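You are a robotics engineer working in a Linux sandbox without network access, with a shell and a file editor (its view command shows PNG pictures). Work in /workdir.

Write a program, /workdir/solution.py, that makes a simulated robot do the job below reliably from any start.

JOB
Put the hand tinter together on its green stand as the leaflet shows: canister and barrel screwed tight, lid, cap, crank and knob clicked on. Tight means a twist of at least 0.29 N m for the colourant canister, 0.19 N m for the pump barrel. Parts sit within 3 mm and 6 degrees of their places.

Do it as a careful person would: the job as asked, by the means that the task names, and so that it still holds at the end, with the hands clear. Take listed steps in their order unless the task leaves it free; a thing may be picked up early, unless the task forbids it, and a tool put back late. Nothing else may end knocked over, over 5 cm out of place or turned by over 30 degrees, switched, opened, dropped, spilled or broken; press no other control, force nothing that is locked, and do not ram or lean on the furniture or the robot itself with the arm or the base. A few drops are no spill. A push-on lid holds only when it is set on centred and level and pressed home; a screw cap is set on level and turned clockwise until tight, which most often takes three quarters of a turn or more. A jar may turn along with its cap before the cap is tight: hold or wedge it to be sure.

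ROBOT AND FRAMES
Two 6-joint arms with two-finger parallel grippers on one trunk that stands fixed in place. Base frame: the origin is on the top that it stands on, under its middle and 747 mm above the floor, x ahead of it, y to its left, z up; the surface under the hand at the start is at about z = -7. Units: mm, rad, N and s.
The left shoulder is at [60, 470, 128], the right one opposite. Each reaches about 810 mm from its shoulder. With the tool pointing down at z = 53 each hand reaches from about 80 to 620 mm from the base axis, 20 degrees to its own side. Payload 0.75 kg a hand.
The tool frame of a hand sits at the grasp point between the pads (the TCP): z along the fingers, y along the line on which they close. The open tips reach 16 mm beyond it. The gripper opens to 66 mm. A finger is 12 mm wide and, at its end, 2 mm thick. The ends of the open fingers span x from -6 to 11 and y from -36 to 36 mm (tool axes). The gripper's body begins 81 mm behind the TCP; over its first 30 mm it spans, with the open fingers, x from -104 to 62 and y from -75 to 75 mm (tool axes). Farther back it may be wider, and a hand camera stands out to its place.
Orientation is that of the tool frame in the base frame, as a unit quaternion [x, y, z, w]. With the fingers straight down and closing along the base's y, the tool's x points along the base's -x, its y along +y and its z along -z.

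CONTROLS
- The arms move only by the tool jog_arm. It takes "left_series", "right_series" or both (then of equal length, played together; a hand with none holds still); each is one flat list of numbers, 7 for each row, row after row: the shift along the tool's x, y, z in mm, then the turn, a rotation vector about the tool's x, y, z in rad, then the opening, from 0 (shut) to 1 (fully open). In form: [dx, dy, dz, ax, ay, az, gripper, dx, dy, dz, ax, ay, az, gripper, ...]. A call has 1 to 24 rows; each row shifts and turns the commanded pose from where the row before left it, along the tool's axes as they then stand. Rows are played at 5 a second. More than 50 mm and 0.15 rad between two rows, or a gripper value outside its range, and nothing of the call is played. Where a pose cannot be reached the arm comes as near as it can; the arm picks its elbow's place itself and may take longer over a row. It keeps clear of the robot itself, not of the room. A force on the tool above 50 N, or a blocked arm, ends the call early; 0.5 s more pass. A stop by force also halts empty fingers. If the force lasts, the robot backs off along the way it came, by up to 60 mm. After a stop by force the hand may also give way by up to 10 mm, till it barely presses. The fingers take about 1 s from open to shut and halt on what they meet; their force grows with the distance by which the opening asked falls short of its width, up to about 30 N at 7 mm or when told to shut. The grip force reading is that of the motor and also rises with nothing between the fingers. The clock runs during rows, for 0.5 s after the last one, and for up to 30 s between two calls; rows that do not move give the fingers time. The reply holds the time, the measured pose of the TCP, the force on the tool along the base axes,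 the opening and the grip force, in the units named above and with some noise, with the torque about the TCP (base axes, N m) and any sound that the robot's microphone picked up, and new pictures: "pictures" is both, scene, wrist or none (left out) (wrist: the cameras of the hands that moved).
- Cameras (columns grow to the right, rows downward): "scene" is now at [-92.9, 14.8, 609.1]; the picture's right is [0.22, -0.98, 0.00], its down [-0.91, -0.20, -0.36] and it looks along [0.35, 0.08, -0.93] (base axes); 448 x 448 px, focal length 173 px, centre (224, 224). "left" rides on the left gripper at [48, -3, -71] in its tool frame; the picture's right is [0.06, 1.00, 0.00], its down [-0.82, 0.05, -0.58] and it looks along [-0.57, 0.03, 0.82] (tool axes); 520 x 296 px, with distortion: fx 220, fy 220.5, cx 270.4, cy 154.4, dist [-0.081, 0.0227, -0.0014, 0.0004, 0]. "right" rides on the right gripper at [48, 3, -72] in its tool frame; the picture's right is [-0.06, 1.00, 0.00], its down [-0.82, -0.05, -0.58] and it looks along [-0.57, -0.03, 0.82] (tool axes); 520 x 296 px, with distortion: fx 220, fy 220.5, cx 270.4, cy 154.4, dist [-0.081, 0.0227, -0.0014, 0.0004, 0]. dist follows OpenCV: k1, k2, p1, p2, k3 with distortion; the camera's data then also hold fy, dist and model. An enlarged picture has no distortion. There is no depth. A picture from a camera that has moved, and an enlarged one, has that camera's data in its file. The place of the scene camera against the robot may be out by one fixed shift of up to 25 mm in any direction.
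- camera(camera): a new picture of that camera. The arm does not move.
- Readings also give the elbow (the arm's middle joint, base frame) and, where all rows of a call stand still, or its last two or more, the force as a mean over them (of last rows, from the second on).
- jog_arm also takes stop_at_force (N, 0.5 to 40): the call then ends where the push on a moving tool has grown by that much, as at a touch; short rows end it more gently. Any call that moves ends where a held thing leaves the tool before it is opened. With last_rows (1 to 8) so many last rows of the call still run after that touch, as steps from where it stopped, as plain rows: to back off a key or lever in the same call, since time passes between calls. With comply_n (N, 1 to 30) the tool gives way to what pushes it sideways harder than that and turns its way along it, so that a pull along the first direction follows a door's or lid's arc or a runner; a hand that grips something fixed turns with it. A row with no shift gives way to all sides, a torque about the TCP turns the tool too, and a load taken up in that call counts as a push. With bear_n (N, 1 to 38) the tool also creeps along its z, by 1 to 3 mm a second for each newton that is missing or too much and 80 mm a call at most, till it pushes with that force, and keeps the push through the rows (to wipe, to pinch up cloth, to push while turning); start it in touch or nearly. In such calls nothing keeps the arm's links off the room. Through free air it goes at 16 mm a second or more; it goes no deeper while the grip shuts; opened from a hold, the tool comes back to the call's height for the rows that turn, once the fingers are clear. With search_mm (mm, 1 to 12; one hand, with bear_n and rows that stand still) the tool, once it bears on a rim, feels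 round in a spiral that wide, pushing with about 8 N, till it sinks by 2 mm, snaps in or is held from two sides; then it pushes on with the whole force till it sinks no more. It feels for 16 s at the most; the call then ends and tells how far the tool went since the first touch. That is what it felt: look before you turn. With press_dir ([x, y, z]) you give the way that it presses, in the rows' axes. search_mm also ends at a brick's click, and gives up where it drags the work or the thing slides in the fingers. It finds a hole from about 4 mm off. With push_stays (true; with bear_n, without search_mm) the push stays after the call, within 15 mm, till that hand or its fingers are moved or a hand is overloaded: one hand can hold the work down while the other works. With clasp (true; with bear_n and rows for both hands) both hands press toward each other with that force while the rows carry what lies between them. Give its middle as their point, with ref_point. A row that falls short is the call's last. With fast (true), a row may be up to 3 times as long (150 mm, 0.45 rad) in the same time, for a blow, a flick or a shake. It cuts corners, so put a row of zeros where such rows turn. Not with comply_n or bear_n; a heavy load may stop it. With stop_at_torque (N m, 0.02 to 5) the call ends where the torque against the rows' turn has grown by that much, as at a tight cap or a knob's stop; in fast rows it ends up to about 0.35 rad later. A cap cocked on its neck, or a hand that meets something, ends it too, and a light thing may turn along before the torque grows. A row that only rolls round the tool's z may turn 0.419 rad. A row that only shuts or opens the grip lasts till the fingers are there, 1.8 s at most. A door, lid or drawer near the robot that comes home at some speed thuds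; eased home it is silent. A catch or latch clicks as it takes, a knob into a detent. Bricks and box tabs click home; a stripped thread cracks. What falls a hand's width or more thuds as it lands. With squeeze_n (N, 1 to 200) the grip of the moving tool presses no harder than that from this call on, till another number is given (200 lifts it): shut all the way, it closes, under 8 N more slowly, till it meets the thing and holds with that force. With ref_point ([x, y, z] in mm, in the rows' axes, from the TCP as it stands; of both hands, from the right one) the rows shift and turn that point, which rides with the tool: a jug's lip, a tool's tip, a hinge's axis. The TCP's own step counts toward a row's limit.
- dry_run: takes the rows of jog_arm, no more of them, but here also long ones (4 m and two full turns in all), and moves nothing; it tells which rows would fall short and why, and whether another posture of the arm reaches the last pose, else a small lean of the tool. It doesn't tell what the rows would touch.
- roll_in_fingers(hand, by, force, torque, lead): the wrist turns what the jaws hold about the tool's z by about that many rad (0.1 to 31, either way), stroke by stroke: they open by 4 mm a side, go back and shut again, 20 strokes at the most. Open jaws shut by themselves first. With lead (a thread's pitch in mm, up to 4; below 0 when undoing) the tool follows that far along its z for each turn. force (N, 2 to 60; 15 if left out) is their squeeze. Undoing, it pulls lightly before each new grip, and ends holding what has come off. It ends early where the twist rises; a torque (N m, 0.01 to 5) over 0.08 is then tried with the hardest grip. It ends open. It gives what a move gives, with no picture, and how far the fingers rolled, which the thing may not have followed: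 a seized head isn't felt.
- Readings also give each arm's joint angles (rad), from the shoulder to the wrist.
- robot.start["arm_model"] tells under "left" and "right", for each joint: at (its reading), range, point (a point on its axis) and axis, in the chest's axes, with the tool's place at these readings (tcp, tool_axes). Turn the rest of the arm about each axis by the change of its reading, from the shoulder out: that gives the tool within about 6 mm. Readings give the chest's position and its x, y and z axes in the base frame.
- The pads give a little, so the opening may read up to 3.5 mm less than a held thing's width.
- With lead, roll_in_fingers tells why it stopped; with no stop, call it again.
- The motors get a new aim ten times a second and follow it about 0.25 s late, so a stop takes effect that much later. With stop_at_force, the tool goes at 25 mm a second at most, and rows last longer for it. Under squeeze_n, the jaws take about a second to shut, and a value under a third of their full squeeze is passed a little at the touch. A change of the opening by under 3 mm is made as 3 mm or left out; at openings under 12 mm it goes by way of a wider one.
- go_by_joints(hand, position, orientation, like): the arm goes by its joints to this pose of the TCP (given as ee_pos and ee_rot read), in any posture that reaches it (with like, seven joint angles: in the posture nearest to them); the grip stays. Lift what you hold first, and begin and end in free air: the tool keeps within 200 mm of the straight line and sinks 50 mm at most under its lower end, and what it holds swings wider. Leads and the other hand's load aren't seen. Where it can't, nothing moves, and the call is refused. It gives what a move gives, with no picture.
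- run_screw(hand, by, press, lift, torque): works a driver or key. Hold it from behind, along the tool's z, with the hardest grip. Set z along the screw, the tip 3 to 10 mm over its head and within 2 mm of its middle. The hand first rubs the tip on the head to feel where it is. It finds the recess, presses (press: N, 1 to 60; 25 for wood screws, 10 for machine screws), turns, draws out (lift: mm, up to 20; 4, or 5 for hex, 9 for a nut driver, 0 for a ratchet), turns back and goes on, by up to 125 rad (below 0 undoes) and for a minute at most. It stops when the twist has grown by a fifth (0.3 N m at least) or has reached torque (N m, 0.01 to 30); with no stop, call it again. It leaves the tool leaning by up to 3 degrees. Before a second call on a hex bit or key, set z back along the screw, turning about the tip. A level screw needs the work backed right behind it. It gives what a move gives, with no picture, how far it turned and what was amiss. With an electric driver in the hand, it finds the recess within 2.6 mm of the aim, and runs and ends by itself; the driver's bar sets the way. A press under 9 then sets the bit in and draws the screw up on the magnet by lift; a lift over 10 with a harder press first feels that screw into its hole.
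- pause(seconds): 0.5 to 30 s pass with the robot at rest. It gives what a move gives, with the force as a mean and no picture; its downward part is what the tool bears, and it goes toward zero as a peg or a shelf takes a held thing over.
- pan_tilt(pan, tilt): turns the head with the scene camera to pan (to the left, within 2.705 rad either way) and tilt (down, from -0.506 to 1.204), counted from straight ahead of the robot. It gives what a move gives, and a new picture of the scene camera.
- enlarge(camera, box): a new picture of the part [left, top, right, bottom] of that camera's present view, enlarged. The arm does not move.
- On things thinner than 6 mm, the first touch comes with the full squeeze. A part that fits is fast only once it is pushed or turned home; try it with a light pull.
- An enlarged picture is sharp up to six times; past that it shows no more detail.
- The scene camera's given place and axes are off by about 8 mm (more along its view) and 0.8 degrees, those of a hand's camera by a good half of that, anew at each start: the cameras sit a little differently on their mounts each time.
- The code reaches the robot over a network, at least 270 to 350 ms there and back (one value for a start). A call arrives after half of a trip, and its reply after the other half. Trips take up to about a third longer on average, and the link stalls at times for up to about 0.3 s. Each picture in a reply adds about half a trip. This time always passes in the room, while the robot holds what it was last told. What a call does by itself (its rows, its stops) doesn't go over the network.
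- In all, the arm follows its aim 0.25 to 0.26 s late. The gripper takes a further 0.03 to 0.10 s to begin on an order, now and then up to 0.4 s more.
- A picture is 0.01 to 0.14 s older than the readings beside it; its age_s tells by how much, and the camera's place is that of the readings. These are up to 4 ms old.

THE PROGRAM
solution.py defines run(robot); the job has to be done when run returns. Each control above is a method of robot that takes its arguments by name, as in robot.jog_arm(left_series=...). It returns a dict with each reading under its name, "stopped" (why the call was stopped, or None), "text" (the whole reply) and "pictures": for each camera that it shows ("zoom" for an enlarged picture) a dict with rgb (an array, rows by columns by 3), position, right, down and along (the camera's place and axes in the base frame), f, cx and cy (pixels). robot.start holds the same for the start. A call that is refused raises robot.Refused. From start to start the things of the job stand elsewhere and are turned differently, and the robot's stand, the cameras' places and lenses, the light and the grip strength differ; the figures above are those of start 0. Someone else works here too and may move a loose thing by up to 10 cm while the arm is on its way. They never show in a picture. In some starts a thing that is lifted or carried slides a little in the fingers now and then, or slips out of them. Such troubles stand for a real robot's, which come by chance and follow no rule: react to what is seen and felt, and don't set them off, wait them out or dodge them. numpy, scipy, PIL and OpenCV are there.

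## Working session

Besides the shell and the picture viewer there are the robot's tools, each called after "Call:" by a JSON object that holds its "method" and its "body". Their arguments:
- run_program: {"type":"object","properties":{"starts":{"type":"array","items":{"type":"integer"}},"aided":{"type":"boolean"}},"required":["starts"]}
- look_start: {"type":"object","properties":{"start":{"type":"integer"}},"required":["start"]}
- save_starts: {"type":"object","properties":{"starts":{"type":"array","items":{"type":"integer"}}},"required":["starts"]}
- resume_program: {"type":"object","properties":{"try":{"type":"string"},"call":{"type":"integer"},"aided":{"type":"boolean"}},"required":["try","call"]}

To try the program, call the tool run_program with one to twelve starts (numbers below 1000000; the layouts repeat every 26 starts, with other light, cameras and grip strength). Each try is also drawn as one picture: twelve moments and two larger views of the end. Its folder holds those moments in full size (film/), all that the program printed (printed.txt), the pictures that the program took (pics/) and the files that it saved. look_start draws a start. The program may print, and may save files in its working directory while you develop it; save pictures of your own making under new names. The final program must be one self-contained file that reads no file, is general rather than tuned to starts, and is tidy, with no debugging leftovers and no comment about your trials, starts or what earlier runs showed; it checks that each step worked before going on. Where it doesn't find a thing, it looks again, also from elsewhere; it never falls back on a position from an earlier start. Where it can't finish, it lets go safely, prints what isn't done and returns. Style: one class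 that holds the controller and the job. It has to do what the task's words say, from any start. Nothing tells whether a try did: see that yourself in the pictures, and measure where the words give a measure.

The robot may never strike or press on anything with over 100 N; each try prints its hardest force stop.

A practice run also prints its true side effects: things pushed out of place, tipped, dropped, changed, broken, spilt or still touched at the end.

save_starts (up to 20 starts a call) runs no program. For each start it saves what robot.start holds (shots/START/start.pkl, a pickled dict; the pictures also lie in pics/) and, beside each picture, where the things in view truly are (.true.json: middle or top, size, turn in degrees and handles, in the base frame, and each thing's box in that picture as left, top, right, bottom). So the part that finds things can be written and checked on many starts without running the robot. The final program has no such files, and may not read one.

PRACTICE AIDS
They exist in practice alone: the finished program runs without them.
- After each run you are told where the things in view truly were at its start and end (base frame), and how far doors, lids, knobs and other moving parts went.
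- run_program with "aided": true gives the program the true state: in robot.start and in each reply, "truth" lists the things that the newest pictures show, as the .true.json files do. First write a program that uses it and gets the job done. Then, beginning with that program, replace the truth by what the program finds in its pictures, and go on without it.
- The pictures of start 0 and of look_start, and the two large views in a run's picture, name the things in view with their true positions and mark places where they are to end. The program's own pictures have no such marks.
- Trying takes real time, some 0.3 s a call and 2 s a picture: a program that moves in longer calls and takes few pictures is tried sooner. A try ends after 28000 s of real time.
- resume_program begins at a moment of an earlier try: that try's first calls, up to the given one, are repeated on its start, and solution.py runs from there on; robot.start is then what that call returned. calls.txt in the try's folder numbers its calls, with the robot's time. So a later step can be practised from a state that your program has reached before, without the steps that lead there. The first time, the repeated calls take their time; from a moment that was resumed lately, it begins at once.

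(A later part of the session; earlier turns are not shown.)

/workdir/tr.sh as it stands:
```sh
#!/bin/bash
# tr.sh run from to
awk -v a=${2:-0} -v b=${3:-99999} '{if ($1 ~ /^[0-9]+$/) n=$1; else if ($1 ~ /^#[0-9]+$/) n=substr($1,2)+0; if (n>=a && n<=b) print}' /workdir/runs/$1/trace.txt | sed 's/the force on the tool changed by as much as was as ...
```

Call:
{"method": "run_program", "body": {"starts": [138,139,140,141,142,143,144,145,146,147,148,149], "aided": true}}

```text
start 138: the program ran to its end; ended at 1512 s after 821 calls; force stops 0; side effects: none; picture: runs/066_start138/film.png
truly, at the start (base frame, mm): canister seal middle [123.0, 131.0, -4.0], turned 170.0 degrees; stirring paddle middle [339.0, -43.0, 52.0], turned -95.0 degrees; pump plunger middle [333.0, -108.0, 49.0], turned -95.0 degrees; dose collar middle [270.0, -232.0, -1.0], turned 83.0 degrees; colourant canister middle [62.0, 271.0, 20.0], turned 39.0 degrees; canister lid middle [304.0, 306.0, 0.0], turned 134.0 degrees; stirring crank middle [351.0, 93.0, 1.0], turned 53.0 degrees; pump barrel middle [122.0, -37.0, 9.0], turned -106.0 degrees; barrel cap middle [420.0, 148.0, 0.0], turned 25.0 degrees; plunger knob middle [373.0, 23.0, 5.0], turned 120.0 degrees; leaflet middle [601.0, 96.0, 124.0], turned -108.0 degrees; teal t-shirt middle [323.0, -439.0, 24.0], its own corners (two of the hem, then the upper outer ends) [[244.0, -437.0, -7.0], [316.0, -434.0, -7.0], [363.0, -541.0, -7.0], [275.0, -358.0, -7.0]], the middle of its top edge [404.0, -468.0, -3.0], 20% lying open
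truly, at the end (base frame, mm): stirring paddle middle [256.0, 160.0, 143.0], turned -96.0 degrees; pump plunger middle [249.0, 75.0, 143.0], turned -49.0 degrees; dose collar middle [249.0, 75.0, 175.0], turned 141.0 degrees; colourant canister middle [256.0, 160.0, 122.0], turned 90.0 degrees; canister lid middle [256.0, 160.0, 177.0], turned 145.0 degrees; stirring crank middle [254.0, 144.0, 202.0], turned -96.0 degrees; pump barrel middle [249.0, 75.0, 109.0], turned -36.0 degrees; barrel cap middle [249.0, 75.0, 159.0], turned 19.0 degrees; plunger knob middle [249.0, 75.0, 199.0], turned 88.0 degrees; teal t-shirt middle [323.0, -439.0, 24.0], its own corners (two of the hem, then the upper outer ends) [[244.0, -437.0, -7.0], [316.0, -434.0, -7.0], [363.0, -541.0, -7.0], [275.0, -358.0, -7.0]], the middle of its top edge [404.0, -468.0, -3.0], 20% lying open; leaflet middle [539.0, -668.0, 124.0], turned -95.0 degrees
todo 0

start 139: the program ran to its end; ended at 1757 s after 763 calls; force stops 0; side effects: tinter lid on the floor; picture: runs/066_start139/film.png
truly, at the start (base frame, mm): canister seal middle [367.0, 266.0, -5.0], turned 7.0 degrees; stirring paddle middle [352.0, -5.0, 52.0], turned -92.0 degrees; pump valve middle [404.0, 202.0, 3.0], turned 74.0 degrees; pump plunger middle [350.0, -70.0, 48.0], turned -92.0 degrees; dose collar middle [76.0, -70.0, -2.0], turned -143.0 degrees; colourant canister middle [107.0, 180.0, 19.0], turned 91.0 degrees; canister lid middle [142.0, 308.0, 0.0], turned -145.0 degrees; stirring crank middle [348.0, 159.0, 0.0], turned -154.0 degrees; pump barrel middle [438.0, -118.0, 8.0], turned 105.0 degrees; barrel cap middle [257.0, -195.0, 0.0], turned 94.0 degrees; plunger knob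 middle [422.0, 47.0, 4.0], turned -147.0 degrees; teal t-shirt middle [359.0, -401.0, 23.0], its own corners (two of the hem, then the upper outer ends) [[279.0, -404.0, -7.0], [352.0, -397.0, -8.0], [405.0, -501.0, -8.0], [306.0, -323.0, -8.0]], the middle of its top edge [442.0, -426.0, -4.0], 20% lying open; leaflet middle [588.0, -617.0, 124.0], turned -92.0 degrees
truly, at the end (base frame, mm): canister seal middle [258.0, 192.0, 65.0], turned 0.0 degrees; stirring paddle middle [258.0, 192.0, 143.0], turned -93.0 degrees; pump valve middle [404.0, 202.0, 3.0], turned 74.0 degrees; pump plunger middle [350.0, -70.0, 48.0], turned -92.0 degrees; dose collar middle [76.0, -70.0, -2.0], turned -143.0 degrees; colourant canister middle [257.0, 193.0, 122.0], turned 108.0 degrees; stirring crank middle [348.0, 159.0, 0.0], turned -154.0 degrees; pump barrel middle [438.0, -118.0, 8.0], turned 105.0 degrees; barrel cap middle [257.0, -195.0, 0.0], turned 94.0 degrees; plunger knob middle [422.0, 47.0, 4.0], turned -147.0 degrees; teal t-shirt middle [359.0, -401.0, 23.0], its own corners (two of the hem, then the upper outer ends) [[279.0, -404.0, -7.0], [352.0, -397.0, -8.0], [405.0, -501.0, -8.0], [306.0, -323.0, -8.0]], the middle of its top edge [442.0, -426.0, -4.0], 20% lying open; leaflet middle [588.0, -617.0, 124.0], turned -92.0 degrees
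todo 8

start 140: the program ran to its end; ended at 1577 s after 848 calls; force stops 0; side effects: none; picture: runs/066_start140/film.png
truly, at the start (base frame, mm): canister seal middle [157.0, 67.0, -3.0], turned 17.0 degrees; stirring paddle middle [371.0, -5.0, 54.0], turned -91.0 degrees; pump valve middle [514.0, -37.0, 5.0], turned -67.0 degrees; pump plunger middle [370.0, -70.0, 50.0], turned -91.0 degrees; dose collar middle [466.0, 7.0, 0.0], turned -105.0 degrees; colourant canister middle [313.0, 314.0, 21.0], turned 137.0 degrees; canister lid middle [430.0, 250.0, 2.0], turned -5.0 degrees; stirring crank middle [382.0, 493.0, 2.0], turned 146.0 degrees; pump barrel middle [96.0, -25.0, 10.0], turned -114.0 degrees; barrel cap middle [144.0, 232.0, 2.0], turned -7.0 degrees; plunger knob middle [236.0, -99.0, 6.0], turned -4.0 degrees; leaflet middle [637.0, 243.0, 126.0], turned -86.0 degrees; teal t-shirt middle [385.0, -401.0, 25.0], its own corners (two of the hem, then the upper outer ends) [[306.0, -404.0, -5.0], [378.0, -396.0, -6.0], [433.0, -499.0, -6.0], [331.0, -323.0, -6.0]], the middle of its top edge [468.0, -424.0, -2.0], 20% lying open
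truly, at the end (base frame, mm): stirring paddle middle [273.0, 191.0, 145.0], turned -92.0 degrees; pump valve middle [272.0, 107.0, 76.0], turned 21.0 degrees; pump plunger middle [272.0, 106.0, 144.0], turned -61.0 degrees; dose collar middle [273.0, 106.0, 176.0], turned -121.0 degrees; colourant canister middle [273.0, 191.0, 124.0], turned 55.0 degrees; canister lid middle [273.0, 191.0, 179.0], turned -51.0 degrees; stirring crank middle [273.0, 176.0, 204.0], turned -91.0 degrees; pump barrel middle [272.0, 106.0, 111.0], turned -129.0 degrees; barrel cap middle [272.0, 106.0, 161.0], turned 40.0 degrees; plunger knob middle [272.0, 106.0, 200.0], turned -20.0 degrees; teal t-shirt middle [385.0, -401.0, 25.0], its own corners (two of the hem, then the upper outer ends) [[306.0, -404.0, -5.0], [378.0, -396.0, -6.0], [433.0, -499.0, -6.0], [331.0, -323.0, -6.0]], the middle of its top edge [468.0, -424.0, -2.0], 20% lying open
todo 0

start 141: the program ran to its end; ended at 1619 s after 921 calls; force stops 0; side effects: none; picture: runs/066_start141/film.png
truly, at the start (base frame, mm): canister seal middle [398.0, 290.0, 3.0], turned 154.0 degrees; stirring paddle middle [363.0, -26.0, 59.0], turned -96.0 degrees; pump valve middle [373.0, 38.0, 11.0], turned 70.0 degrees; pump plunger middle [356.0, -91.0, 56.0], turned -96.0 degrees; dose collar middle [452.0, 141.0, 6.0], turned -110.0 degrees; colourant canister middle [181.0, 23.0, 27.0], turned 103.0 degrees; canister lid middle [340.0, 452.0, 7.0], turned 115.0 degrees; stirring crank middle [195.0, 375.0, 8.0], turned 119.0 degrees; pump barrel middle [251.0, -110.0, 16.0], turned -128.0 degrees; barrel cap middle [204.0, 289.0, 7.0], turned -21.0 degrees; plunger knob middle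 [388.0, 172.0, 12.0], turned -139.0 degrees; teal t-shirt middle [338.0, -422.0, 31.0], its own corners (two of the hem, then the upper outer ends) [[259.0, -418.0, 0.0], [331.0, -417.0, 0.0], [376.0, -525.0, 0.0], [292.0, -339.0, 0.0]], the middle of its top edge [419.0, -453.0, 4.0], 20% lying open; leaflet middle [550.0, -655.0, 131.0], turned -96.0 degrees
truly, at the end (base frame, mm): canister seal middle [285.0, 178.0, 73.0], turned 158.0 degrees; stirring paddle middle [284.0, 178.0, 150.0], turned -98.0 degrees; pump valve middle [276.0, 94.0, 82.0], turned -116.0 degrees; pump plunger middle [275.0, 94.0, 150.0], turned -57.0 degrees; dose collar middle [275.0, 94.0, 182.0], turned -145.0 degrees; colourant canister middle [284.0, 178.0, 129.0], turned 36.0 degrees; canister lid middle [284.0, 178.0, 184.0], turned 109.0 degrees; stirring crank middle [282.0, 163.0, 209.0], turned -97.0 degrees; pump barrel middle [275.0, 94.0, 116.0], turned -34.0 degrees; barrel cap middle [275.0, 94.0, 166.0], turned -12.0 degrees; plunger knob middle [275.0, 94.0, 206.0], turned -162.0 degrees; teal t-shirt middle [338.0, -422.0, 31.0], its own corners (two of the hem, then the upper outer ends) [[259.0, -418.0, 0.0], [331.0, -417.0, 0.0], [376.0, -525.0, 0.0], [292.0, -339.0, 0.0]], the middle of its top edge [419.0, -453.0, 4.0], 20% lying open; leaflet middle [550.0, -655.0, 131.0], turned -96.0 degrees
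todo 0

start 142: the program ran to its end; ended at 1721 s after 981 calls; force stops 0; side effects: none; picture: runs/066_start142/film.png
truly, at the start (base frame, mm): canister seal middle [101.0, 231.0, -2.0], turned 116.0 degrees; stirring paddle middle [372.0, 63.0, 55.0], turned -93.0 degrees; pump plunger middle [369.0, -1.0, 51.0], turned -93.0 degrees; dose collar middle [177.0, 177.0, 1.0], turned -146.0 degrees; colourant canister middle [442.0, 231.0, 22.0], turned -88.0 degrees; canister lid middle [153.0, 316.0, 3.0], turned -166.0 degrees; stirring crank middle [371.0, 392.0, 3.0], turned -26.0 degrees; pump barrel middle [377.0, -136.0, 12.0], turned 127.0 degrees; barrel cap middle [439.0, -59.0, 3.0], turned -3.0 degrees; plunger knob middle [256.0, -133.0, 7.0], turned -1.0 degrees; leaflet middle [619.0, 144.0, 127.0], turned -88.0 degrees; teal t-shirt middle [370.0, -333.0, 26.0], its own corners (two of the hem, then the upper outer ends) [[291.0, -333.0, -4.0], [363.0, -328.0, -4.0], [414.0, -433.0, -5.0], [319.0, -253.0, -5.0]], the middle of its top edge [453.0, -359.0, -1.0], 20% lying open
truly, at the end (base frame, mm): stirring paddle middle [282.0, 263.0, 146.0], turned -92.0 degrees; pump plunger middle [278.0, 178.0, 146.0], turned -66.0 degrees; dose collar middle [278.0, 178.0, 178.0], turned -90.0 degrees; colourant canister middle [282.0, 263.0, 125.0], turned -110.0 degrees; canister lid middle [282.0, 263.0, 180.0], turned 176.0 degrees; stirring crank middle [281.0, 248.0, 205.0], turned -93.0 degrees; pump barrel middle [278.0, 178.0, 112.0], turned -121.0 degrees; barrel cap middle [278.0, 178.0, 162.0], turned 52.0 degrees; plunger knob middle [278.0, 178.0, 202.0], turned 57.0 degrees; teal t-shirt middle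 [370.0, -333.0, 26.0], its own corners (two of the hem, then the upper outer ends) [[291.0, -333.0, -4.0], [363.0, -328.0, -4.0], [414.0, -433.0, -5.0], [319.0, -253.0, -5.0]], the middle of its top edge [453.0, -359.0, -1.0], 20% lying open; leaflet middle [595.0, -554.0, 127.0], turned -93.0 degrees
todo 0

start 143: the program ran to its end; ended at 1469 s after 888 calls; force stops 0; side effects: none; picture: runs/066_start143/film.png
truly, at the start (base frame, mm): canister seal middle [248.0, 111.0, 1.0], turned 64.0 degrees; stirring paddle middle [359.0, 66.0, 58.0], turned -98.0 degrees; pump plunger middle [350.0, 2.0, 54.0], turned -98.0 degrees; dose collar middle [84.0, 75.0, 4.0], turned 59.0 degrees; colourant canister middle [83.0, 303.0, 25.0], turned -105.0 degrees; canister lid middle [446.0, 516.0, 6.0], turned 5.0 degrees; stirring crank middle [415.0, 152.0, 6.0], turned 178.0 degrees; pump barrel middle [247.0, 5.0, 14.0], turned -119.0 degrees; barrel cap middle [174.0, 290.0, 6.0], turned 18.0 degrees; plunger knob middle [269.0, -90.0, 10.0], turned -7.0 degrees; leaflet middle [527.0, -568.0, 130.0], turned -98.0 degrees; teal t-shirt middle [322.0, -328.0, 29.0], its own corners (two of the hem, then the upper outer ends) [[243.0, -322.0, -2.0], [316.0, -323.0, -2.0], [357.0, -432.0, -2.0], [278.0, -244.0, -2.0]], the middle of its top edge [402.0, -362.0, 2.0], 20% lying open
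truly, at the end (base frame, mm): canister seal middle [286.0, 274.0, 71.0], turned 19.0 degrees; stirring paddle middle [286.0, 273.0, 149.0], turned -99.0 degrees; pump plunger middle [275.0, 189.0, 148.0], turned -129.0 degrees; dose collar middle [275.0, 189.0, 180.0], turned -70.0 degrees; colourant canister middle [286.0, 273.0, 128.0], turned 48.0 degrees; canister lid middle [286.0, 273.0, 183.0], turned -78.0 degrees; stirring crank middle [284.0, 258.0, 208.0], turned -99.0 degrees; pump barrel middle [275.0, 189.0, 115.0], turned -172.0 degrees; barrel cap middle [275.0, 189.0, 165.0], turned 13.0 degrees; plunger knob middle [275.0, 189.0, 204.0], turned -32.0 degrees; leaflet middle [527.0, -568.0, 130.0], turned -98.0 degrees; teal t-shirt middle [322.0, -328.0, 29.0], its own corners (two of the hem, then the upper outer ends) [[243.0, -322.0, -2.0], [316.0, -323.0, -2.0], [357.0, -432.0, -2.0], [278.0, -244.0, -2.0]], the middle of its top edge [402.0, -362.0, 2.0], 20% lying open; folded teal t-shirt middle [190.0, -889.0, 28.0], turned -97.0 degrees
todo 0

start 144: the program ran to its end; ended at 1438 s after 855 calls; force stops 0; side effects: none; picture: runs/066_start144/film.png
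truly, at the start (base frame, mm): canister seal middle [150.0, 107.0, 4.0], turned 53.0 degrees; stirring paddle middle [374.0, -19.0, 60.0], turned -90.0 degrees; pump valve middle [297.0, -160.0, 12.0], turned -171.0 degrees; pump plunger middle [374.0, -84.0, 57.0], turned -90.0 degrees; dose collar middle [95.0, 229.0, 7.0], turned 36.0 degrees; colourant canister middle [294.0, 395.0, 28.0], turned 12.0 degrees; canister lid middle [470.0, 414.0, 8.0], turned 92.0 degrees; stirring crank middle [158.0, 225.0, 8.0], turned -156.0 degrees; pump barrel middle [136.0, -111.0, 17.0], turned -77.0 degrees; barrel cap middle [289.0, -86.0, 8.0], turned -159.0 degrees; plunger knob middle [228.0, 19.0, 13.0], turned 71.0 degrees; teal t-shirt middle [394.0, -414.0, 31.0], its own corners (two of the hem, then the upper outer ends) [[315.0, -420.0, 1.0], [387.0, -410.0, 1.0], [443.0, -513.0, 1.0], [338.0, -338.0, 1.0]], the middle of its top edge [477.0, -436.0, 5.0], 20% lying open; leaflet middle [558.0, 82.0, 132.0], turned -79.0 degrees; leaflet middle [630.0, -623.0, 132.0], turned -90.0 degrees
truly, at the end (base frame, mm): stirring paddle middle [273.0, 175.0, 151.0], turned -91.0 degrees; pump plunger middle [273.0, 91.0, 151.0], turned -43.0 degrees; dose collar middle [273.0, 90.0, 183.0], turned 108.0 degrees; colourant canister middle [273.0, 176.0, 130.0], turned 44.0 degrees; canister lid middle [273.0, 176.0, 185.0], turned 78.0 degrees; stirring crank middle [273.0, 160.0, 210.0], turned -89.0 degrees; pump barrel middle [273.0, 91.0, 117.0], turned 11.0 degrees; barrel cap middle [273.0, 91.0, 167.0], turned -84.0 degrees; plunger knob middle [273.0, 91.0, 207.0], turned 55.0 degrees; teal t-shirt middle [394.0, -414.0, 31.0], its own corners (two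 of the hem, then the upper outer ends) [[315.0, -420.0, 1.0], [387.0, -410.0, 1.0], [443.0, -513.0, 1.0], [338.0, -338.0, 1.0]], the middle of its top edge [477.0, -436.0, 5.0], 20% lying open
todo 0

start 145: the program ran to its end; ended at 1546 s after 873 calls; force stops 1, the hardest at 50 N; side effects: none; picture: runs/066_start145/film.png
truly, at the start (base frame, mm): canister seal middle [266.0, 448.0, -5.0], turned -44.0 degrees; stirring paddle middle [347.0, 44.0, 52.0], turned -83.0 degrees; pump plunger middle [354.0, -21.0, 48.0], turned -83.0 degrees; dose collar middle [424.0, 220.0, -2.0], turned -55.0 degrees; colourant canister middle [224.0, 29.0, 19.0], turned -179.0 degrees; canister lid middle [392.0, 309.0, 0.0], turned -129.0 degrees; stirring crank middle [202.0, 363.0, 0.0], turned -137.0 degrees; pump barrel middle [220.0, -177.0, 8.0], turned -132.0 degrees; barrel cap middle [448.0, -19.0, 0.0], turned -136.0 degrees; plunger knob middle [147.0, 172.0, 4.0], turned 137.0 degrees; teal t-shirt middle [411.0, -347.0, 23.0], its own corners (two of the hem, then the upper outer ends) [[333.0, -361.0, -7.0], [404.0, -344.0, -8.0], [472.0, -439.0, -8.0], [348.0, -277.0, -8.0]], the middle of its top edge [497.0, -360.0, -4.0], 20% lying open; leaflet middle [670.0, -527.0, 124.0], turned -83.0 degrees
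truly, at the end (base frame, mm): canister seal middle [225.0, 225.0, 65.0], turned -54.0 degrees; stirring paddle middle [224.0, 225.0, 143.0], turned -83.0 degrees; pump plunger middle [234.0, 141.0, 142.0], turned -65.0 degrees; dose collar middle [234.0, 141.0, 174.0], turned -91.0 degrees; colourant canister middle [224.0, 225.0, 122.0], turned -179.0 degrees; canister lid middle [224.0, 225.0, 177.0], turned 180.0 degrees; stirring crank middle [226.0, 210.0, 202.0], turned -84.0 degrees; pump barrel middle [234.0, 141.0, 109.0], turned -68.0 degrees; barrel cap middle [234.0, 141.0, 159.0], turned 97.0 degrees; plunger knob middle [234.0, 141.0, 198.0], turned 130.0 degrees; teal t-shirt middle [411.0, -347.0, 23.0], its own corners (two of the hem, then the upper outer ends) [[333.0, -361.0, -7.0], [404.0, -344.0, -8.0], [472.0, -439.0, -8.0], [348.0, -277.0, -8.0]], the middle of its top edge [497.0, -360.0, -4.0], 20% lying open
todo 0

start 146: the program ran to its end; ended at 1438 s after 809 calls; force stops 0; side effects: none; picture: runs/066_start146/film.png
truly, at the start (base frame, mm): canister seal middle [239.0, 363.0, -5.0], turned -37.0 degrees; stirring paddle middle [341.0, 52.0, 52.0], turned -81.0 degrees; pump valve middle [451.0, 32.0, 3.0], turned 115.0 degrees; pump plunger middle [351.0, -12.0, 48.0], turned -81.0 degrees; dose collar middle [125.0, 120.0, -2.0], turned 47.0 degrees; colourant canister middle [328.0, 191.0, 19.0], turned 107.0 degrees; canister lid middle [233.0, 479.0, 0.0], turned -159.0 degrees; stirring crank middle [104.0, 240.0, 0.0], turned -89.0 degrees; pump barrel middle [456.0, -118.0, 8.0], turned -168.0 degrees; barrel cap middle [241.0, 3.0, 0.0], turned 86.0 degrees; plunger knob middle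 [114.0, 18.0, 4.0], turned 53.0 degrees; teal t-shirt middle [422.0, -335.0, 23.0], its own corners (two of the hem, then the upper outer ends) [[345.0, -353.0, -7.0], [414.0, -332.0, -8.0], [486.0, -424.0, -8.0], [355.0, -268.0, -8.0]], the middle of its top edge [508.0, -344.0, -4.0], 20% lying open; leaflet middle [688.0, -504.0, 124.0], turned -81.0 degrees; leaflet middle [566.0, 273.0, 124.0], turned -77.0 degrees
truly, at the end (base frame, mm): stirring paddle middle [211.0, 228.0, 143.0], turned -78.0 degrees; pump valve middle [224.0, 145.0, 74.0], turned 34.0 degrees; pump plunger middle [224.0, 145.0, 142.0], turned -102.0 degrees; dose collar middle [225.0, 145.0, 174.0], turned 101.0 degrees; colourant canister middle [211.0, 229.0, 122.0], turned 48.0 degrees; canister lid middle [211.0, 229.0, 177.0], turned -164.0 degrees; stirring crank middle [213.0, 213.0, 202.0], turned -80.0 degrees; pump barrel middle [224.0, 145.0, 109.0], turned -93.0 degrees; barrel cap middle [224.0, 145.0, 159.0], turned 98.0 degrees; plunger knob middle [224.0, 145.0, 198.0], turned 92.0 degrees; teal t-shirt middle [422.0, -335.0, 23.0], its own corners (two of the hem, then the upper outer ends) [[345.0, -353.0, -7.0], [414.0, -332.0, -8.0], [486.0, -424.0, -8.0], [355.0, -268.0, -8.0]], the middle of its top edge [508.0, -344.0, -4.0], 20% lying open
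todo 0

start 147: the program ran to its end; ended at 1409 s after 814 calls; force stops 0; side effects: none; picture: runs/066_start147/film.png
truly, at the start (base frame, mm): canister seal middle [382.0, 116.0, 2.0], turned 66.0 degrees; stirring paddle middle [336.0, -8.0, 58.0], turned -96.0 degrees; pump valve middle [174.0, -91.0, 10.0], turned 149.0 degrees; pump plunger middle [330.0, -73.0, 55.0], turned -96.0 degrees; dose collar middle [375.0, 52.0, 5.0], turned 158.0 degrees; colourant canister middle [495.0, 445.0, 26.0], turned 120.0 degrees; canister lid middle [378.0, 400.0, 6.0], turned -30.0 degrees; stirring crank middle [159.0, 358.0, 7.0], turned 51.0 degrees; pump barrel middle [245.0, -39.0, 15.0], turned -120.0 degrees; barrel cap middle [234.0, 290.0, 6.0], turned -158.0 degrees; plunger knob middle [134.0, 154.0, 11.0], turned 66.0 degrees; teal t-shirt middle [315.0, -403.0, 30.0], its own corners (two of the hem, then the upper outer ends) [[236.0, -400.0, -1.0], [309.0, -399.0, -1.0], [355.0, -506.0, -1.0], [268.0, -322.0, -1.0]], the middle of its top edge [397.0, -434.0, 3.0], 20% lying open; leaflet middle [529.0, -635.0, 130.0], turned -96.0 degrees
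truly, at the end (base frame, mm): canister seal middle [256.0, 196.0, 72.0], turned 34.0 degrees; stirring paddle middle [256.0, 196.0, 149.0], turned -93.0 degrees; pump plunger middle [247.0, 111.0, 149.0], turned -21.0 degrees; dose collar middle [248.0, 111.0, 181.0], turned 165.0 degrees; colourant canister middle [256.0, 196.0, 128.0], turned 34.0 degrees; canister lid middle [256.0, 196.0, 183.0], turned -113.0 degrees; stirring crank middle [254.0, 181.0, 208.0], turned -96.0 degrees; pump barrel middle [248.0, 111.0, 115.0], turned 161.0 degrees; barrel cap middle [248.0, 111.0, 165.0], turned -148.0 degrees; plunger knob middle [247.0, 111.0, 205.0], turned 76.0 degrees; teal t-shirt middle [315.0, -403.0, 30.0], its own corners (two of the hem, then the upper outer ends) [[236.0, -400.0, -1.0], [309.0, -399.0, -1.0], [355.0, -506.0, -1.0], [268.0, -322.0, -1.0]], the middle of its top edge [397.0, -434.0, 3.0], 20% lying open; leaflet middle [529.0, -635.0, 130.0], turned -96.0 degrees
todo 0

start 148: the program ran to its end; ended at 1530 s after 860 calls; force stops 0; side effects: none; picture: runs/066_start148/film.png
truly, at the start (base frame, mm): canister seal middle [268.0, 501.0, -1.0], turned 99.0 degrees; stirring paddle middle [282.0, 37.0, 56.0], turned -93.0 degrees; pump valve middle [364.0, 203.0, 7.0], turned 174.0 degrees; pump plunger middle [278.0, -28.0, 52.0], turned -93.0 degrees; dose collar middle [35.0, 191.0, 2.0], turned -94.0 degrees; colourant canister middle [321.0, 400.0, 23.0], turned 1.0 degrees; canister lid middle [300.0, 144.0, 4.0], turned -70.0 degrees; stirring crank middle [249.0, 301.0, 6.0], turned -172.0 degrees; pump barrel middle [361.0, -135.0, 12.0], turned 29.0 degrees; barrel cap middle [146.0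, -41.0, 4.0], turned 111.0 degrees; plunger knob middle [59.0, 273.0, 8.0], turned 17.0 degrees; leaflet middle [499.0, -582.0, 128.0], turned -93.0 degrees; teal t-shirt middle [276.0, -359.0, 27.0], its own corners (two of the hem, then the upper outer ends) [[197.0, -359.0, -3.0], [269.0, -354.0, -3.0], [319.0, -460.0, -4.0], [226.0, -279.0, -4.0]], the middle of its top edge [358.0, -386.0, 0.0], 20% lying open; leaflet middle [552.0, 286.0, 128.0], turned -90.0 degrees
truly, at the end (base frame, mm): canister seal middle [194.0, 238.0, 69.0], turned 98.0 degrees; stirring paddle middle [193.0, 238.0, 147.0], turned -93.0 degrees; pump valve middle [188.0, 153.0, 78.0], turned 112.0 degrees; pump plunger middle [188.0, 153.0, 146.0], turned -112.0 degrees; dose collar middle [189.0, 153.0, 179.0], turned -35.0 degrees; colourant canister middle [193.0, 238.0, 126.0], turned 35.0 degrees; canister lid middle [193.0, 238.0, 181.0], turned -102.0 degrees; stirring crank middle [192.0, 222.0, 206.0], turned -93.0 degrees; pump barrel middle [188.0, 153.0, 113.0], turned -18.0 degrees; barrel cap middle [188.0, 153.0, 163.0], turned 166.0 degrees; plunger knob middle [188.0, 153.0, 203.0], turned 46.0 degrees; leaflet middle [499.0, -582.0, 128.0], turned -93.0 degrees; teal t-shirt middle [276.0, -359.0, 27.0], its own corners (two of the hem, then the upper outer ends) [[197.0, -359.0, -3.0], [269.0, -354.0, -3.0], [319.0, -460.0, -4.0], [226.0, -279.0, -4.0]], the middle of its top edge [358.0, -386.0, 0.0], 20% lying open
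todo 0

start 149: the program ran to its end; ended at 1603 s after 890 calls; force stops 0; side effects: none; picture: runs/066_start149/film.png
truly, at the start (base frame, mm): canister seal middle [145.0, 281.0, 3.0], turned 20.0 degrees; stirring paddle middle [374.0, 21.0, 60.0], turned -86.0 degrees; pump valve middle [254.0, -106.0, 11.0], turned -109.0 degrees; pump plunger middle [378.0, -44.0, 56.0], turned -86.0 degrees; dose collar middle [316.0, -87.0, 6.0], turned -88.0 degrees; colourant canister middle [418.0, 145.0, 27.0], turned -87.0 degrees; canister lid middle [382.0, 446.0, 8.0], turned -177.0 degrees; stirring crank middle [211.0, 324.0, 8.0], turned 68.0 degrees; pump barrel middle [470.0, -75.0, 16.0], turned -109.0 degrees; barrel cap middle [120.0, -85.0, 8.0], turned -163.0 degrees; plunger knob middle [149.0, -183.0, 12.0], turned 85.0 degrees; leaflet middle [631.0, 173.0, 132.0], turned -92.0 degrees; teal t-shirt middle [416.0, -373.0, 31.0], its own corners (two of the hem, then the upper outer ends) [[337.0, -382.0, 0.0], [409.0, -369.0, 0.0], [471.0, -468.0, 0.0], [357.0, -299.0, 0.0]], the middle of its top edge [501.0, -390.0, 4.0], 20% lying open
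truly, at the end (base frame, mm): stirring paddle middle [262.0, 209.0, 151.0], turned -83.0 degrees; pump plunger middle [267.0, 125.0, 150.0], turned 4.0 degrees; dose collar middle [267.0, 124.0, 182.0], turned -25.0 degrees; colourant canister middle [262.0, 210.0, 130.0], turned 99.0 degrees; canister lid middle [262.0, 210.0, 185.0], turned 97.0 degrees; stirring crank middle [263.0, 194.0, 210.0], turned -87.0 degrees; pump barrel middle [267.0, 125.0, 117.0], turned -146.0 degrees; barrel cap middle [267.0, 125.0, 167.0], turned -130.0 degrees; plunger knob middle [267.0, 125.0, 206.0], turned 75.0 degrees; teal t-shirt middle [416.0, -373.0, 31.0], its own corners (two of the hem, then the upper outer ends) [[337.0, -382.0, 0.0], [409.0, -369.0, 0.0], [471.0, -468.0, 0.0], [357.0, -299.0, 0.0]], the middle of its top edge [501.0, -390.0, 4.0], 20% lying open
todo 0
```

```bash
cd /workdir; cp sol.py good_066.py; grep -E '^[a-zA-Z]' runs/066*/trace.txt | cut -c10-140; grep -h HEADING runs/066*/trace.txt | awk '{printf "%s %s/%s v%s; ", $4,$5,$9,$7}'; echo; n=$(grep -m1 'STEP lid' runs/066_start139/trace.txt | awk '{print $1}'); ./tr.sh 066_start139 $n $((n+70))
```

```text
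start139/trace.txt:While fitting the lid: it slipped out of the fingers
start139/trace.txt:While fitting the lid: it is not to be seen
start139/trace.txt:While fitting the lid: it is not to be seen
start139/trace.txt:While fitting the lid: it is not to be seen
start139/trace.txt:While fitting the lid: it is not to be seen
start139/trace.txt:While fitting the lid: it is not to be seen
start139/trace.txt:Giving up: fitting the lid failed. Not done: lid, crank, valve, barrel, plunger, cap, collar, knob, lining up th
start141/trace.txt:While fitting the knob: it slipped out of the fingers
start142/trace.txt:While fitting the seal: the grip missed
start142/trace.txt:While fitting the seal: it slipped out of the fingers
start142/trace.txt:While fitting the crank: it slipped out of the fingers
start143/trace.txt:While fitting the seal: it slipped out of the fingers
start143/trace.txt:While fitting the crank: the fingers met something
start144/trace.txt:While fitting the valve: the fingers met something
start145/trace.txt:While fitting the crank: the fingers met something
start145/trace.txt:While fitting the knob: the hand met something
start146/trace.txt:While fitting the crank: the fingers met something
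start148/trace.txt:While fitting the crank: it does not lie well between the fingers
paddle -1.7/-1 v1; crank -2.3/-1 v1; paddle -0.8/-1 v1; crank -1.1/0 v1; paddle -1.3/-2 v1; crank -1.9/-1 v1; paddle -0.2/1 v1; crank -0.3/0 v1; paddle -0.4/-1 v1; crank -1.1/-1 v1; paddle -2.0/-1 v1; crank 0.3/1 v1; paddle -0.8/-1 v1; crank -1.4/-2 v1; paddle 3.0/3 v3; crank 0.3/1 v1; paddle 2.8/3 v3; crank -0.3/-0 v1; paddle 0.5/-0 v1; crank -0.2/-0 v1; paddle 3.2/4 v3; crank -0.4/-0 v1; 
 265 t557 base s0.66 sh0.61 [-0.8 -0.9 0.3]
 265 t557 inspect True r1.09 s0.79 sh0.89 [ 0.3 -0. 0.4] [ 0.4 -0.1 -1.3] T [-0. 6.] yaw-1 tilt0 foot96
 265 t557 STEP lid 810s
 271 t569 look lid r1.11 moved [ 0.8 1.2 -0.7] tilt 0 sunk 0.2
 279 t582 look lid r1.04 moved [-0.6 0.5 0.3] tilt 0 sunk 0.5
 288 t597 take left score 4.4 slant 0 site 15 w 55.9 [138.1 305.6 17.5]
 #291 the held thing left the tool heard: thud, thud F [0.0, -1.1, -0.1] Tz 0.06 w 0.0 
While fitting the lid: it slipped out of the fingers
 294 t610 STEP lid 871s
 295 t610 base s0.75 sh0.46 [-0.6 -0.9 0.6]
 295 t610 inspect False r0.46 s0.37 sh1.00 [ 0. -0.3 -0.3] [ 0.1 0.1 -0.4] T [ 181. -431.] yaw-148 tilt180 foot-739
 298 t616 base s0.59 sh0.21 [-1.3 -0.5 0.4]
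 298 t616 inspect False r0.37 s0.32 sh1.00 [ 0.4 0. -1.3] [0.2 0.2 0.6] T [ 181. -430.] yaw-148 tilt180 foot-739
 302 t624 base s0.42 sh0.42 [-0.3 0.3 0.5]
 302 t624 inspect False r0.37 s0.34 sh1.00 [ 0.6 -0.2 -0.2] [-0.3 0.2 0.1] T [ 182. -431.] yaw-148 tilt180 foot-739
 302 t624 search lid
 309 t630 survey scene {'lid': None, 'crank': 1.02, 'valve': 1.09, 'barrel': 1.12, 'plunger': 1.06, 'cap': 1.09, 'collar': 1.04, 'knob': 1.07}
 324 t630 survey scene {'lid': None, 'crank': 1.02, 'valve': 1.07, 'barrel': 1.18, 'plunger': 1.05, 'cap': 1.08, 'collar': 1.0, 'knob': 1.07}
 328 t681 survey left {'lid': None}
 331 t686 survey left {'lid': None}
```

```bash
cd /workdir && grep -n -B14 -A12 'passed its limit' runs/066_start145/trace.txt | sed 's/  */ /g' | cut -c1-170
```

```text
145- 789 t1410 base s0.61 sh0.48 [ 0.2 -0.1 -0.1]
146- 789 t1410 inspect True r0.94 s0.86 sh0.85 [-0.1 -0. 0.3] [0.1 0.1 0.9] T [4. 5.] yaw-9 tilt0 foot176
147- 789 t1410 STEP knob 2126s
148- 795 t1421 look knob r1.16 moved [ 0.2 -0.5 -0.2] tilt 0 sunk -0.1
149- 799 t1424 look knob r1.05 moved [-10.7 59.7 0.5] tilt 0 sunk 0.4
150- 803 t1428 look knob r1.17 moved [-0.2 -0.5 -0.3] tilt 0 sunk 0.2
151- 813 t1443 take left score 7.1 slant 15 site 19 w 28.3 [124.4 229.3 20.4]
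152- 817 t1450 load r1.01 sh0.92 [-0.1 0.1 0.3] [-0. -1.1 -0.1]
153- 817 t1450 base s0.82 sh0.41 [0.5 0.2 1. ]
154- 823 t1458 settle 3 [-0.1 -0.4 -4.5] [-0.1 -1.2 -4.6] land [44.8 0.4]
155- 831 t1469 lower 8 [ 45.7 0. 197.6] ok F [-1.7, -1.6, 9.8]
156- 837 t1479 base s0.75 sh0.30 [ 0.6 0.6 -0. ]
157- 837 t1479 inspect False r1.05 s0.89 sh1.00 [ 0.6 -0.3 3.4] [ 0.1 -0.5 0.8] T [5. 4.] yaw-148 tilt0 foot199
158- 843 t1492 settle 1 [-0.4 1. -5.4] [ 0.9 -1.5 -5.3] land [45. -0.6]
159: #846 the force on the tool passed its limit at 50 N (the readings heard: snap F [-0.6, 0.3, 4.2] Tz -0.03 w 5.6 {'bear_n': 25}
160-While fitting the knob: the hand met something
161- 848 t1501 STEP knob 2252s
162- 856 t1512 settle 3 [ 0. 0.5 -4.9] [ 0.4 -0.9 -4.9] land [45.2 0.2]
163- 867 t1531 base s0.60 sh0.56 [-0.1 0.1 0.1]
164- 867 t1531 HEADING paddle -0.8 views 1 T -1 foot 95
165- 870 t1536 base s0.63 sh0.84 [0.6 0.4 0.1]
166- 870 t1536 HEADING crank -1.4 views 1 T -2 foot 197
167- 873 t1546 END [] 2307s cpu 163 mem 248
```

```bash
cd /workdir && cat rd.py; ./py rd.py 066_start139 284 294 | cut -c1-220; ./py rd.py 066_start145 843 862 | cut -c1-220; for s in 143 145 146 148 144; do echo == $s; grep -B7 -A7 -E 'the fingers met|not lie well' runs/066_start$s/trace.txt | sed 's/the force on the tool changed by as much as was asked/FS/; s/  */ /g' | cut -c1-150; done
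```

```text
import sys,pickle,glob,numpy as np
run=sys.argv[1];a,b=int(sys.argv[2]),int(sys.argv[3])
L=pickle.load(open(glob.glob(f'/workdir/runs/{run}/log.pkl')[0],'rb'))
for i in range(a,min(b+1,len(L))):
    n,k,r=L[i]
    if 'left_ee_pos' not in r: print(i,n,r.get('refused',''));continue
    h='right' if 'right_series' in k else 'left';s=np.array(k.get(h+'_series',[])).reshape(-1,7)
    print(i,n,h[0],len(s),{x:y for x,y in k.items() if 'series' not in x and x!='press_dir'},'t',r['time'],r[h+'_ee_pos'],'F',r[h+'_wrist_force'],'Tz',r[h+'_wrist_torque'][2],'w',r[h+'_width'],'g',r[h+'_gripper_force'],(r['stopped'] or '').split('): ')[-1][:28])
284 jog_arm l 3 {'stop_at_force': 22.0} t 589.0 [143.0, 298.3, 27.4] F [-0.1, -1.2, 0.9] Tz 0.07 w 65.4 g 0.1 
285 jog_arm l 2 {'stop_at_force': 22.0} t 590.3 [142.4, 299.0, 22.3] F [0.7, -0.6, 0.9] Tz -0.03 w 65.4 g 0.1 
286 jog_arm l 2 {'stop_at_force': 22.0} t 591.6 [143.6, 298.6, 17.7] F [0.4, -0.6, 2.0] Tz -0.03 w 65.4 g 0.0 
287 jog_arm l 1 {'squeeze_n': 200} t 593.5 [143.7, 298.8, 17.4] F [-0.5, -0.2, 7.6] Tz 0.02 w 55.9 g 32.5 
288 jog_arm l 10 {'stop_at_force': 27.0} t 596.6 [144.2, 300.0, 62.5] F [-1.2, -0.2, -3.3] Tz 0.02 w 55.9 g 32.4 
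289 jog_arm l 4 {} t 598.5 [144.0, 299.8, 122.4] F [-0.1, -0.2, -3.5] Tz 0.05 w 55.9 g 33.0 
290 jog_arm l 13 {} t 602.0 [194.1, 202.6, 327.4] F [-1.4, 3.2, -3.3] Tz -0.07 w 55.9 g 32.9 
291 jog_arm l 12 {} t 605.4 [229.0, 221.8, 330.1] F [0.0, -1.1, -0.1] Tz 0.06 w 0.0 g 26.1 the held thing left the tool
292 jog_arm l 1 {} t 606.8 [229.1, 221.6, 330.2] F [0.2, -2.6, 1.5] Tz 0.06 w 12.2 g 0.0 
293 go_by_joints l 0 {'hand': 'left', 'position': [227.69998899430178, 222.50843855305484, 335.831212985855], 'like': [0.9966725289903933, -0.19146385981744735, 0.0, 1.4186715767773581, -0.033231712081703384, 1.838788958
294 jog_arm l 7 {} t 610.2 [228.3, 221.9, 379.3] F [-2.2, 3.2, -4.4] Tz 0.04 w 12.2 g 0.1 
843 jog_arm l 1 {} t 1491.7 [222.9, 129.1, 237.8] F [-2.1, 2.3, -1.6] Tz 0.02 w 5.6 g 0.1 
844 jog_arm l 2 {} t 1493.0 [223.7, 127.7, 233.2] F [-1.5, 2.9, 1.9] Tz 0.06 w 5.6 g 0.0 
845 jog_arm l 7 {'bear_n': 15} t 1495.4 [224.3, 125.7, 233.5] F [-3.1, 4.0, 16.3] Tz -0.05 w 6.3 g 1.6 
846 jog_arm l 7 {'bear_n': 25} t 1497.6 [223.6, 127.1, 228.8] F [-0.6, 0.3, 4.2] Tz -0.03 w 5.6 g 0.1 the force on the tool passed
847 go_by_joints l 0 {'hand': 'left', 'position': [224.12682295783796, 127.88908652122697, 239.07552569484048], 'like': [1.1192023541077145, -0.0065438880319047795, 0.0, 1.546599318630648, 0.008154840734188075, 1.4911930
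848 jog_arm l 7 {} t 1500.9 [223.6, 129.2, 279.4] F [-2.6, 3.4, -2.7] Tz 0.06 w 5.6 g 0.1 
849 jog_arm l 1 {} t 1502.2 [223.6, 129.2, 279.5] F [-2.1, 3.7, -2.7] Tz 0.07 w 5.6 g 0.1 
850 jog_arm l 2 {} t 1503.5 [225.8, 128.8, 265.8] F [-0.4, -0.8, 1.2] Tz -0.06 w 5.6 g 0.0 
851 jog_arm l 5 {'stop_at_force': 22.0} t 1505.4 [224.7, 129.3, 247.8] F [3.2, -3.4, 1.9] Tz 0.04 w 5.6 g 0.0 
852 jog_arm l 3 {'stop_at_force': 22.0} t 1507.0 [224.0, 128.9, 240.3] F [0.3, -0.5, 2.4] Tz 0.0 w 5.6 g 0.0 
853 jog_arm l 2 {'stop_at_force': 22.0} t 1508.3 [224.1, 127.5, 234.2] F [0.0, -0.2, 2.2] Tz 0.01 w 5.6 g 0.1 
854 jog_arm l 1 {} t 1509.4 [223.1, 129.9, 234.1] F [-0.7, 0.3, -0.5] Tz 0.03 w 5.6 g 0.0 
855 jog_arm l 1 {} t 1510.5 [223.2, 129.4, 234.2] F [-0.5, 1.5, -0.2] Tz 0.03 w 5.6 g 0.0 
856 jog_arm l 1 {} t 1511.5 [223.8, 128.8, 234.1] F [-0.4, -0.6, 0.4] Tz 0.03 w 5.6 g 0.0 
857 jog_arm l 2 {} t 1512.8 [225.3, 127.1, 230.3] F [-1.0, -0.5, 2.1] Tz -0.02 w 5.6 g 0.0 
858 jog_arm l 7 {'bear_n': 15} t 1515.1 [225.2, 126.0, 228.8] F [-0.7, 0.1, 17.8] Tz 0.0 w 5.9 g 0.5 
859 jog_arm l 7 {'bear_n': 25} t 1517.4 [225.0, 126.2, 228.8] F [0.1, -0.2, 30.9] Tz -0.01 w 5.9 g 1.0 
860 jog_arm l 7 {'bear_n': 33} t 1519.7 [225.1, 126.4, 228.6] F [0.3, -0.8, 41.7] Tz 0.0 w 5.9 g 1.0 
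861 go_by_joints l 0 {'hand': 'left', 'position': [224.84326439015152, 126.24517217688924, 237.5312780599847], 'like': [1.1177710536534358, -0.007387691934117218, 0.0, 1.5535440270926704, 0.011276882009880366, 1.47505351
862 jog_arm l 6 {} t 1522.9 [224.8, 126.5, 267.4] F [-2.5, 3.5, -2.9] Tz 0.02 w 5.6 g 0.1 
== 143
 344 t628 STEP crank 933s
 344 t628 plan left via [465. 390.] z1.0 -19.1 14.3s
 350 t640 look crank r0.97 moved [-0.3 -1.1 -0.5] tilt 90 sunk -0.5
 350 t640 plan left via [465. 390.] z1.0 -8.1 17.4s
 354 t649 look crank r0.93 moved [-0.1 0. 0.2] tilt 90 sunk -0.3
 354 t649 plan left via [465. 390.] z1.0 -7.9 15.4s
 362 t665 take left score -7.9 slant 40 site 14 w 30.1 [437.9 163. 15.7]
While fitting the crank: the fingers met something
 363 t667 STEP crank 1022s
 363 t667 plan left via [360. 465.] z1.0 -20.0 12.6s
 368 t682 look crank r1.05 moved [ 0.2 -0.3 -0.5] tilt 90 sunk -0.8
 368 t682 plan left via [360. 465.] z1.0 -8.0 10.9s
 372 t690 look crank r1.03 moved [0.4 1.1 0.6] tilt 90 sunk -0.2
 372 t690 plan left via [360. 465.] z1.0 -7.8 8.4s
 381 t710 take left score -7.8 slant 40 site 14 w 20.7 [439.1 159. 21.2]
== 145
 299 t606 plan left via [314.9 406.5] z0.0 -27.1 13.4s
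 308 t626 take left score -27.1 slant 90 site 8 w 16.4 [212.4 380. 10.3]
 310 t629 load r0.79 sh0.83 [ 0.6 -0.4 0.9] [-0.3 0.3 1.5]
 317 t640 lower 4 [-202.7 120.5 10.9] ok F [0.4, 1.2, 13.9]
 325 t652 look crank r0.92 moved [ 0.8 -0.1 -0.5] tilt 90 sunk -0.6
 329 t655 look crank r0.91 moved [-0.5 -0. -0.6] tilt 90 sunk -1.3
 337 t666 take left score -1.7 slant 40 site 14 w 31.1 [316. 431.7 6.5]
While fitting the crank: the fingers met something
 338 t668 STEP crank 1060s
 343 t678 look crank r0.96 moved [ 0.5 -1.2 0.1] tilt 90 sunk -1.2
 347 t681 look crank r0.96 moved [-0.1 1.7 0.4] tilt 90 sunk -0.8
 356 t695 take left score -2.0 slant 40 site 14 w 20.6 [317.2 427.5 12.3]
 359 t703 load r0.85 sh0.80 [-0.4 -0.2 -0.1] [0.1 0.2 0.5]
 359 t703 base s0.93 sh0.49 [-0.4 -0.6 0.6]
 363 t710 settle 1 [ 0.2 -0.1 -5.1] [ 1. -1. -5.8] land [-40. 0.4]
== 146
 270 t549 settle 2 [ 0.3 -0.1 -6.3] [ 1. -1.4 -5.8] land [-40.2 0. ]
 #280 heard: snap F [2.8, 2.4, 14.6] Tz -0.05 w 56.8 
 280 t562 lower 10 [-39.7 2.7 178. ] ok F [2.8, 2.4, 14.6]
 283 t567 STEP crank 823s
 291 t583 look crank r1.02 moved [ 0.1 -0.6 0.6] tilt 90 sunk 0.3
 295 t587 look crank r0.97 moved [-0.6 -0.4 0.6] tilt 90 sunk 1.0
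 303 t597 take left score -2.2 slant 40 site 14 w 30.9 [ 85.8 253.2 7.8]
While fitting the crank: the fingers met something
 304 t600 STEP crank 856s
 309 t609 look crank r0.94 moved [ 0.6 0.3 -0.5] tilt 90 sunk 0.5
 313 t613 look crank r0.92 moved [-0.1 -0.1 0.4] tilt 90 sunk 0.8
 322 t627 take left score -2.2 slant 40 site 14 w 20.7 [ 90.7 252.7 13. ]
 326 t637 load r0.89 sh0.67 [-0.3 0.1 -1.4] [0.1 0.3 0.3]
 326 t637 base s0.97 sh0.43 [2.6 0.1 1.3]
 330 t644 settle 1 [ 0.3 0. -4.8] [ 0.9 -0.8 -5. ] land [-39.9 0.3]
== 148
 326 t626 survey left {'crank': 0.84}
 331 t642 look crank r0.71 moved [0.4 2.8 0.3] tilt 90 sunk -0.0
 335 t645 look crank r0.68 moved [ 2.4 -11.6 -0.2] tilt 90 sunk -0.2
 340 t654 look crank r0.65 moved [-1.1 12. 7.2] tilt 90 sunk 7.0
 345 t662 look crank r0.65 moved [-1.3 -0.4 -7.3] tilt 90 sunk -0.4
 355 t679 take left score -4.0 slant 40 site 14 w 20.5 [268.3 314.4 18.4]
 362 t699 load None [-0. -0. -0.] [-0. 0. -0.]
While fitting the crank: it does not lie well between the fingers
 372 t717 lower 8 [-186.3 114.5 0.9] ok F [-0.6, 1.9, 16.2]
 375 t722 STEP crank 1132s
 378 t728 base s0.57 sh0.86 [-1.6 -0.2 0.1]
 378 t728 inspect False r0.00 s-1.00 sh-1.00 [-147.1 115. -197.2] [-1.3 -0.4 40.1] T [-131. 124.] yaw46 tilt0 foot-1
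 383 t736 look crank r1.03 moved [ 0.7 1.8 -1.1] tilt 0 sunk -0.3
 387 t740 look crank r1.07 moved [ 0.2 -0.5 0.5] tilt 0 sunk 0.2
 396 t754 take left score 9.0 slant 0 site 10 w 20.9 [323.5 380.7 18.9]
== 144
 363 t658 inspect True r1.07 s0.94 sh1.00 [ 1.3 -0.4 -0.5] [-0.4 -0. 0.8] T [17. 4.] yaw1 tilt0 foot198
 376 t676 settle 7 [-1.4 0.5 -6.1] [ 0.9 -1.5 -5.7] land [-40.3 -0. ]
 #379 heard: snap F [-2.7, 5.1, 26.9] Tz 0.01 w 11.5 {'bear_n': 25}
 381 t685 STEP valve 1043s
 387 t694 look valve r1.04 moved [-5.6 1.1 0. ] tilt 0 sunk -0.1
 391 t697 look valve r1.05 moved [ 0.6 -0.2 -0.6] tilt 0 sunk -0.8
 399 t708 take left score 3.2 slant 40 site 18 w 29.8 [ 280.3 -155.7 28.7]
While fitting the valve: the fingers met something
 400 t710 STEP valve 1070s
 405 t720 look valve r0.85 moved [ 0.4 -0.1 0.8] tilt 0 sunk -0.0
 409 t724 look valve r0.93 moved [ 0.1 0.1 -0.2] tilt 0 sunk -0.2
 419 t740 take left score 4.1 slant 30 site 18 w 14.6 [ 278.1 -152.9 26.5]
 421 t744 load r1.08 sh0.60 [0.1 0.2 0. ] [ 0.1 -0. 0. ]
 421 t744 base s0.91 sh0.34 [-0.4 -0.6 -1. ]
 429 t754 settle 5 [ 1. 0.5 -4.1] [-0.5 0.4 -5.3] land [44.9 0.3]
```

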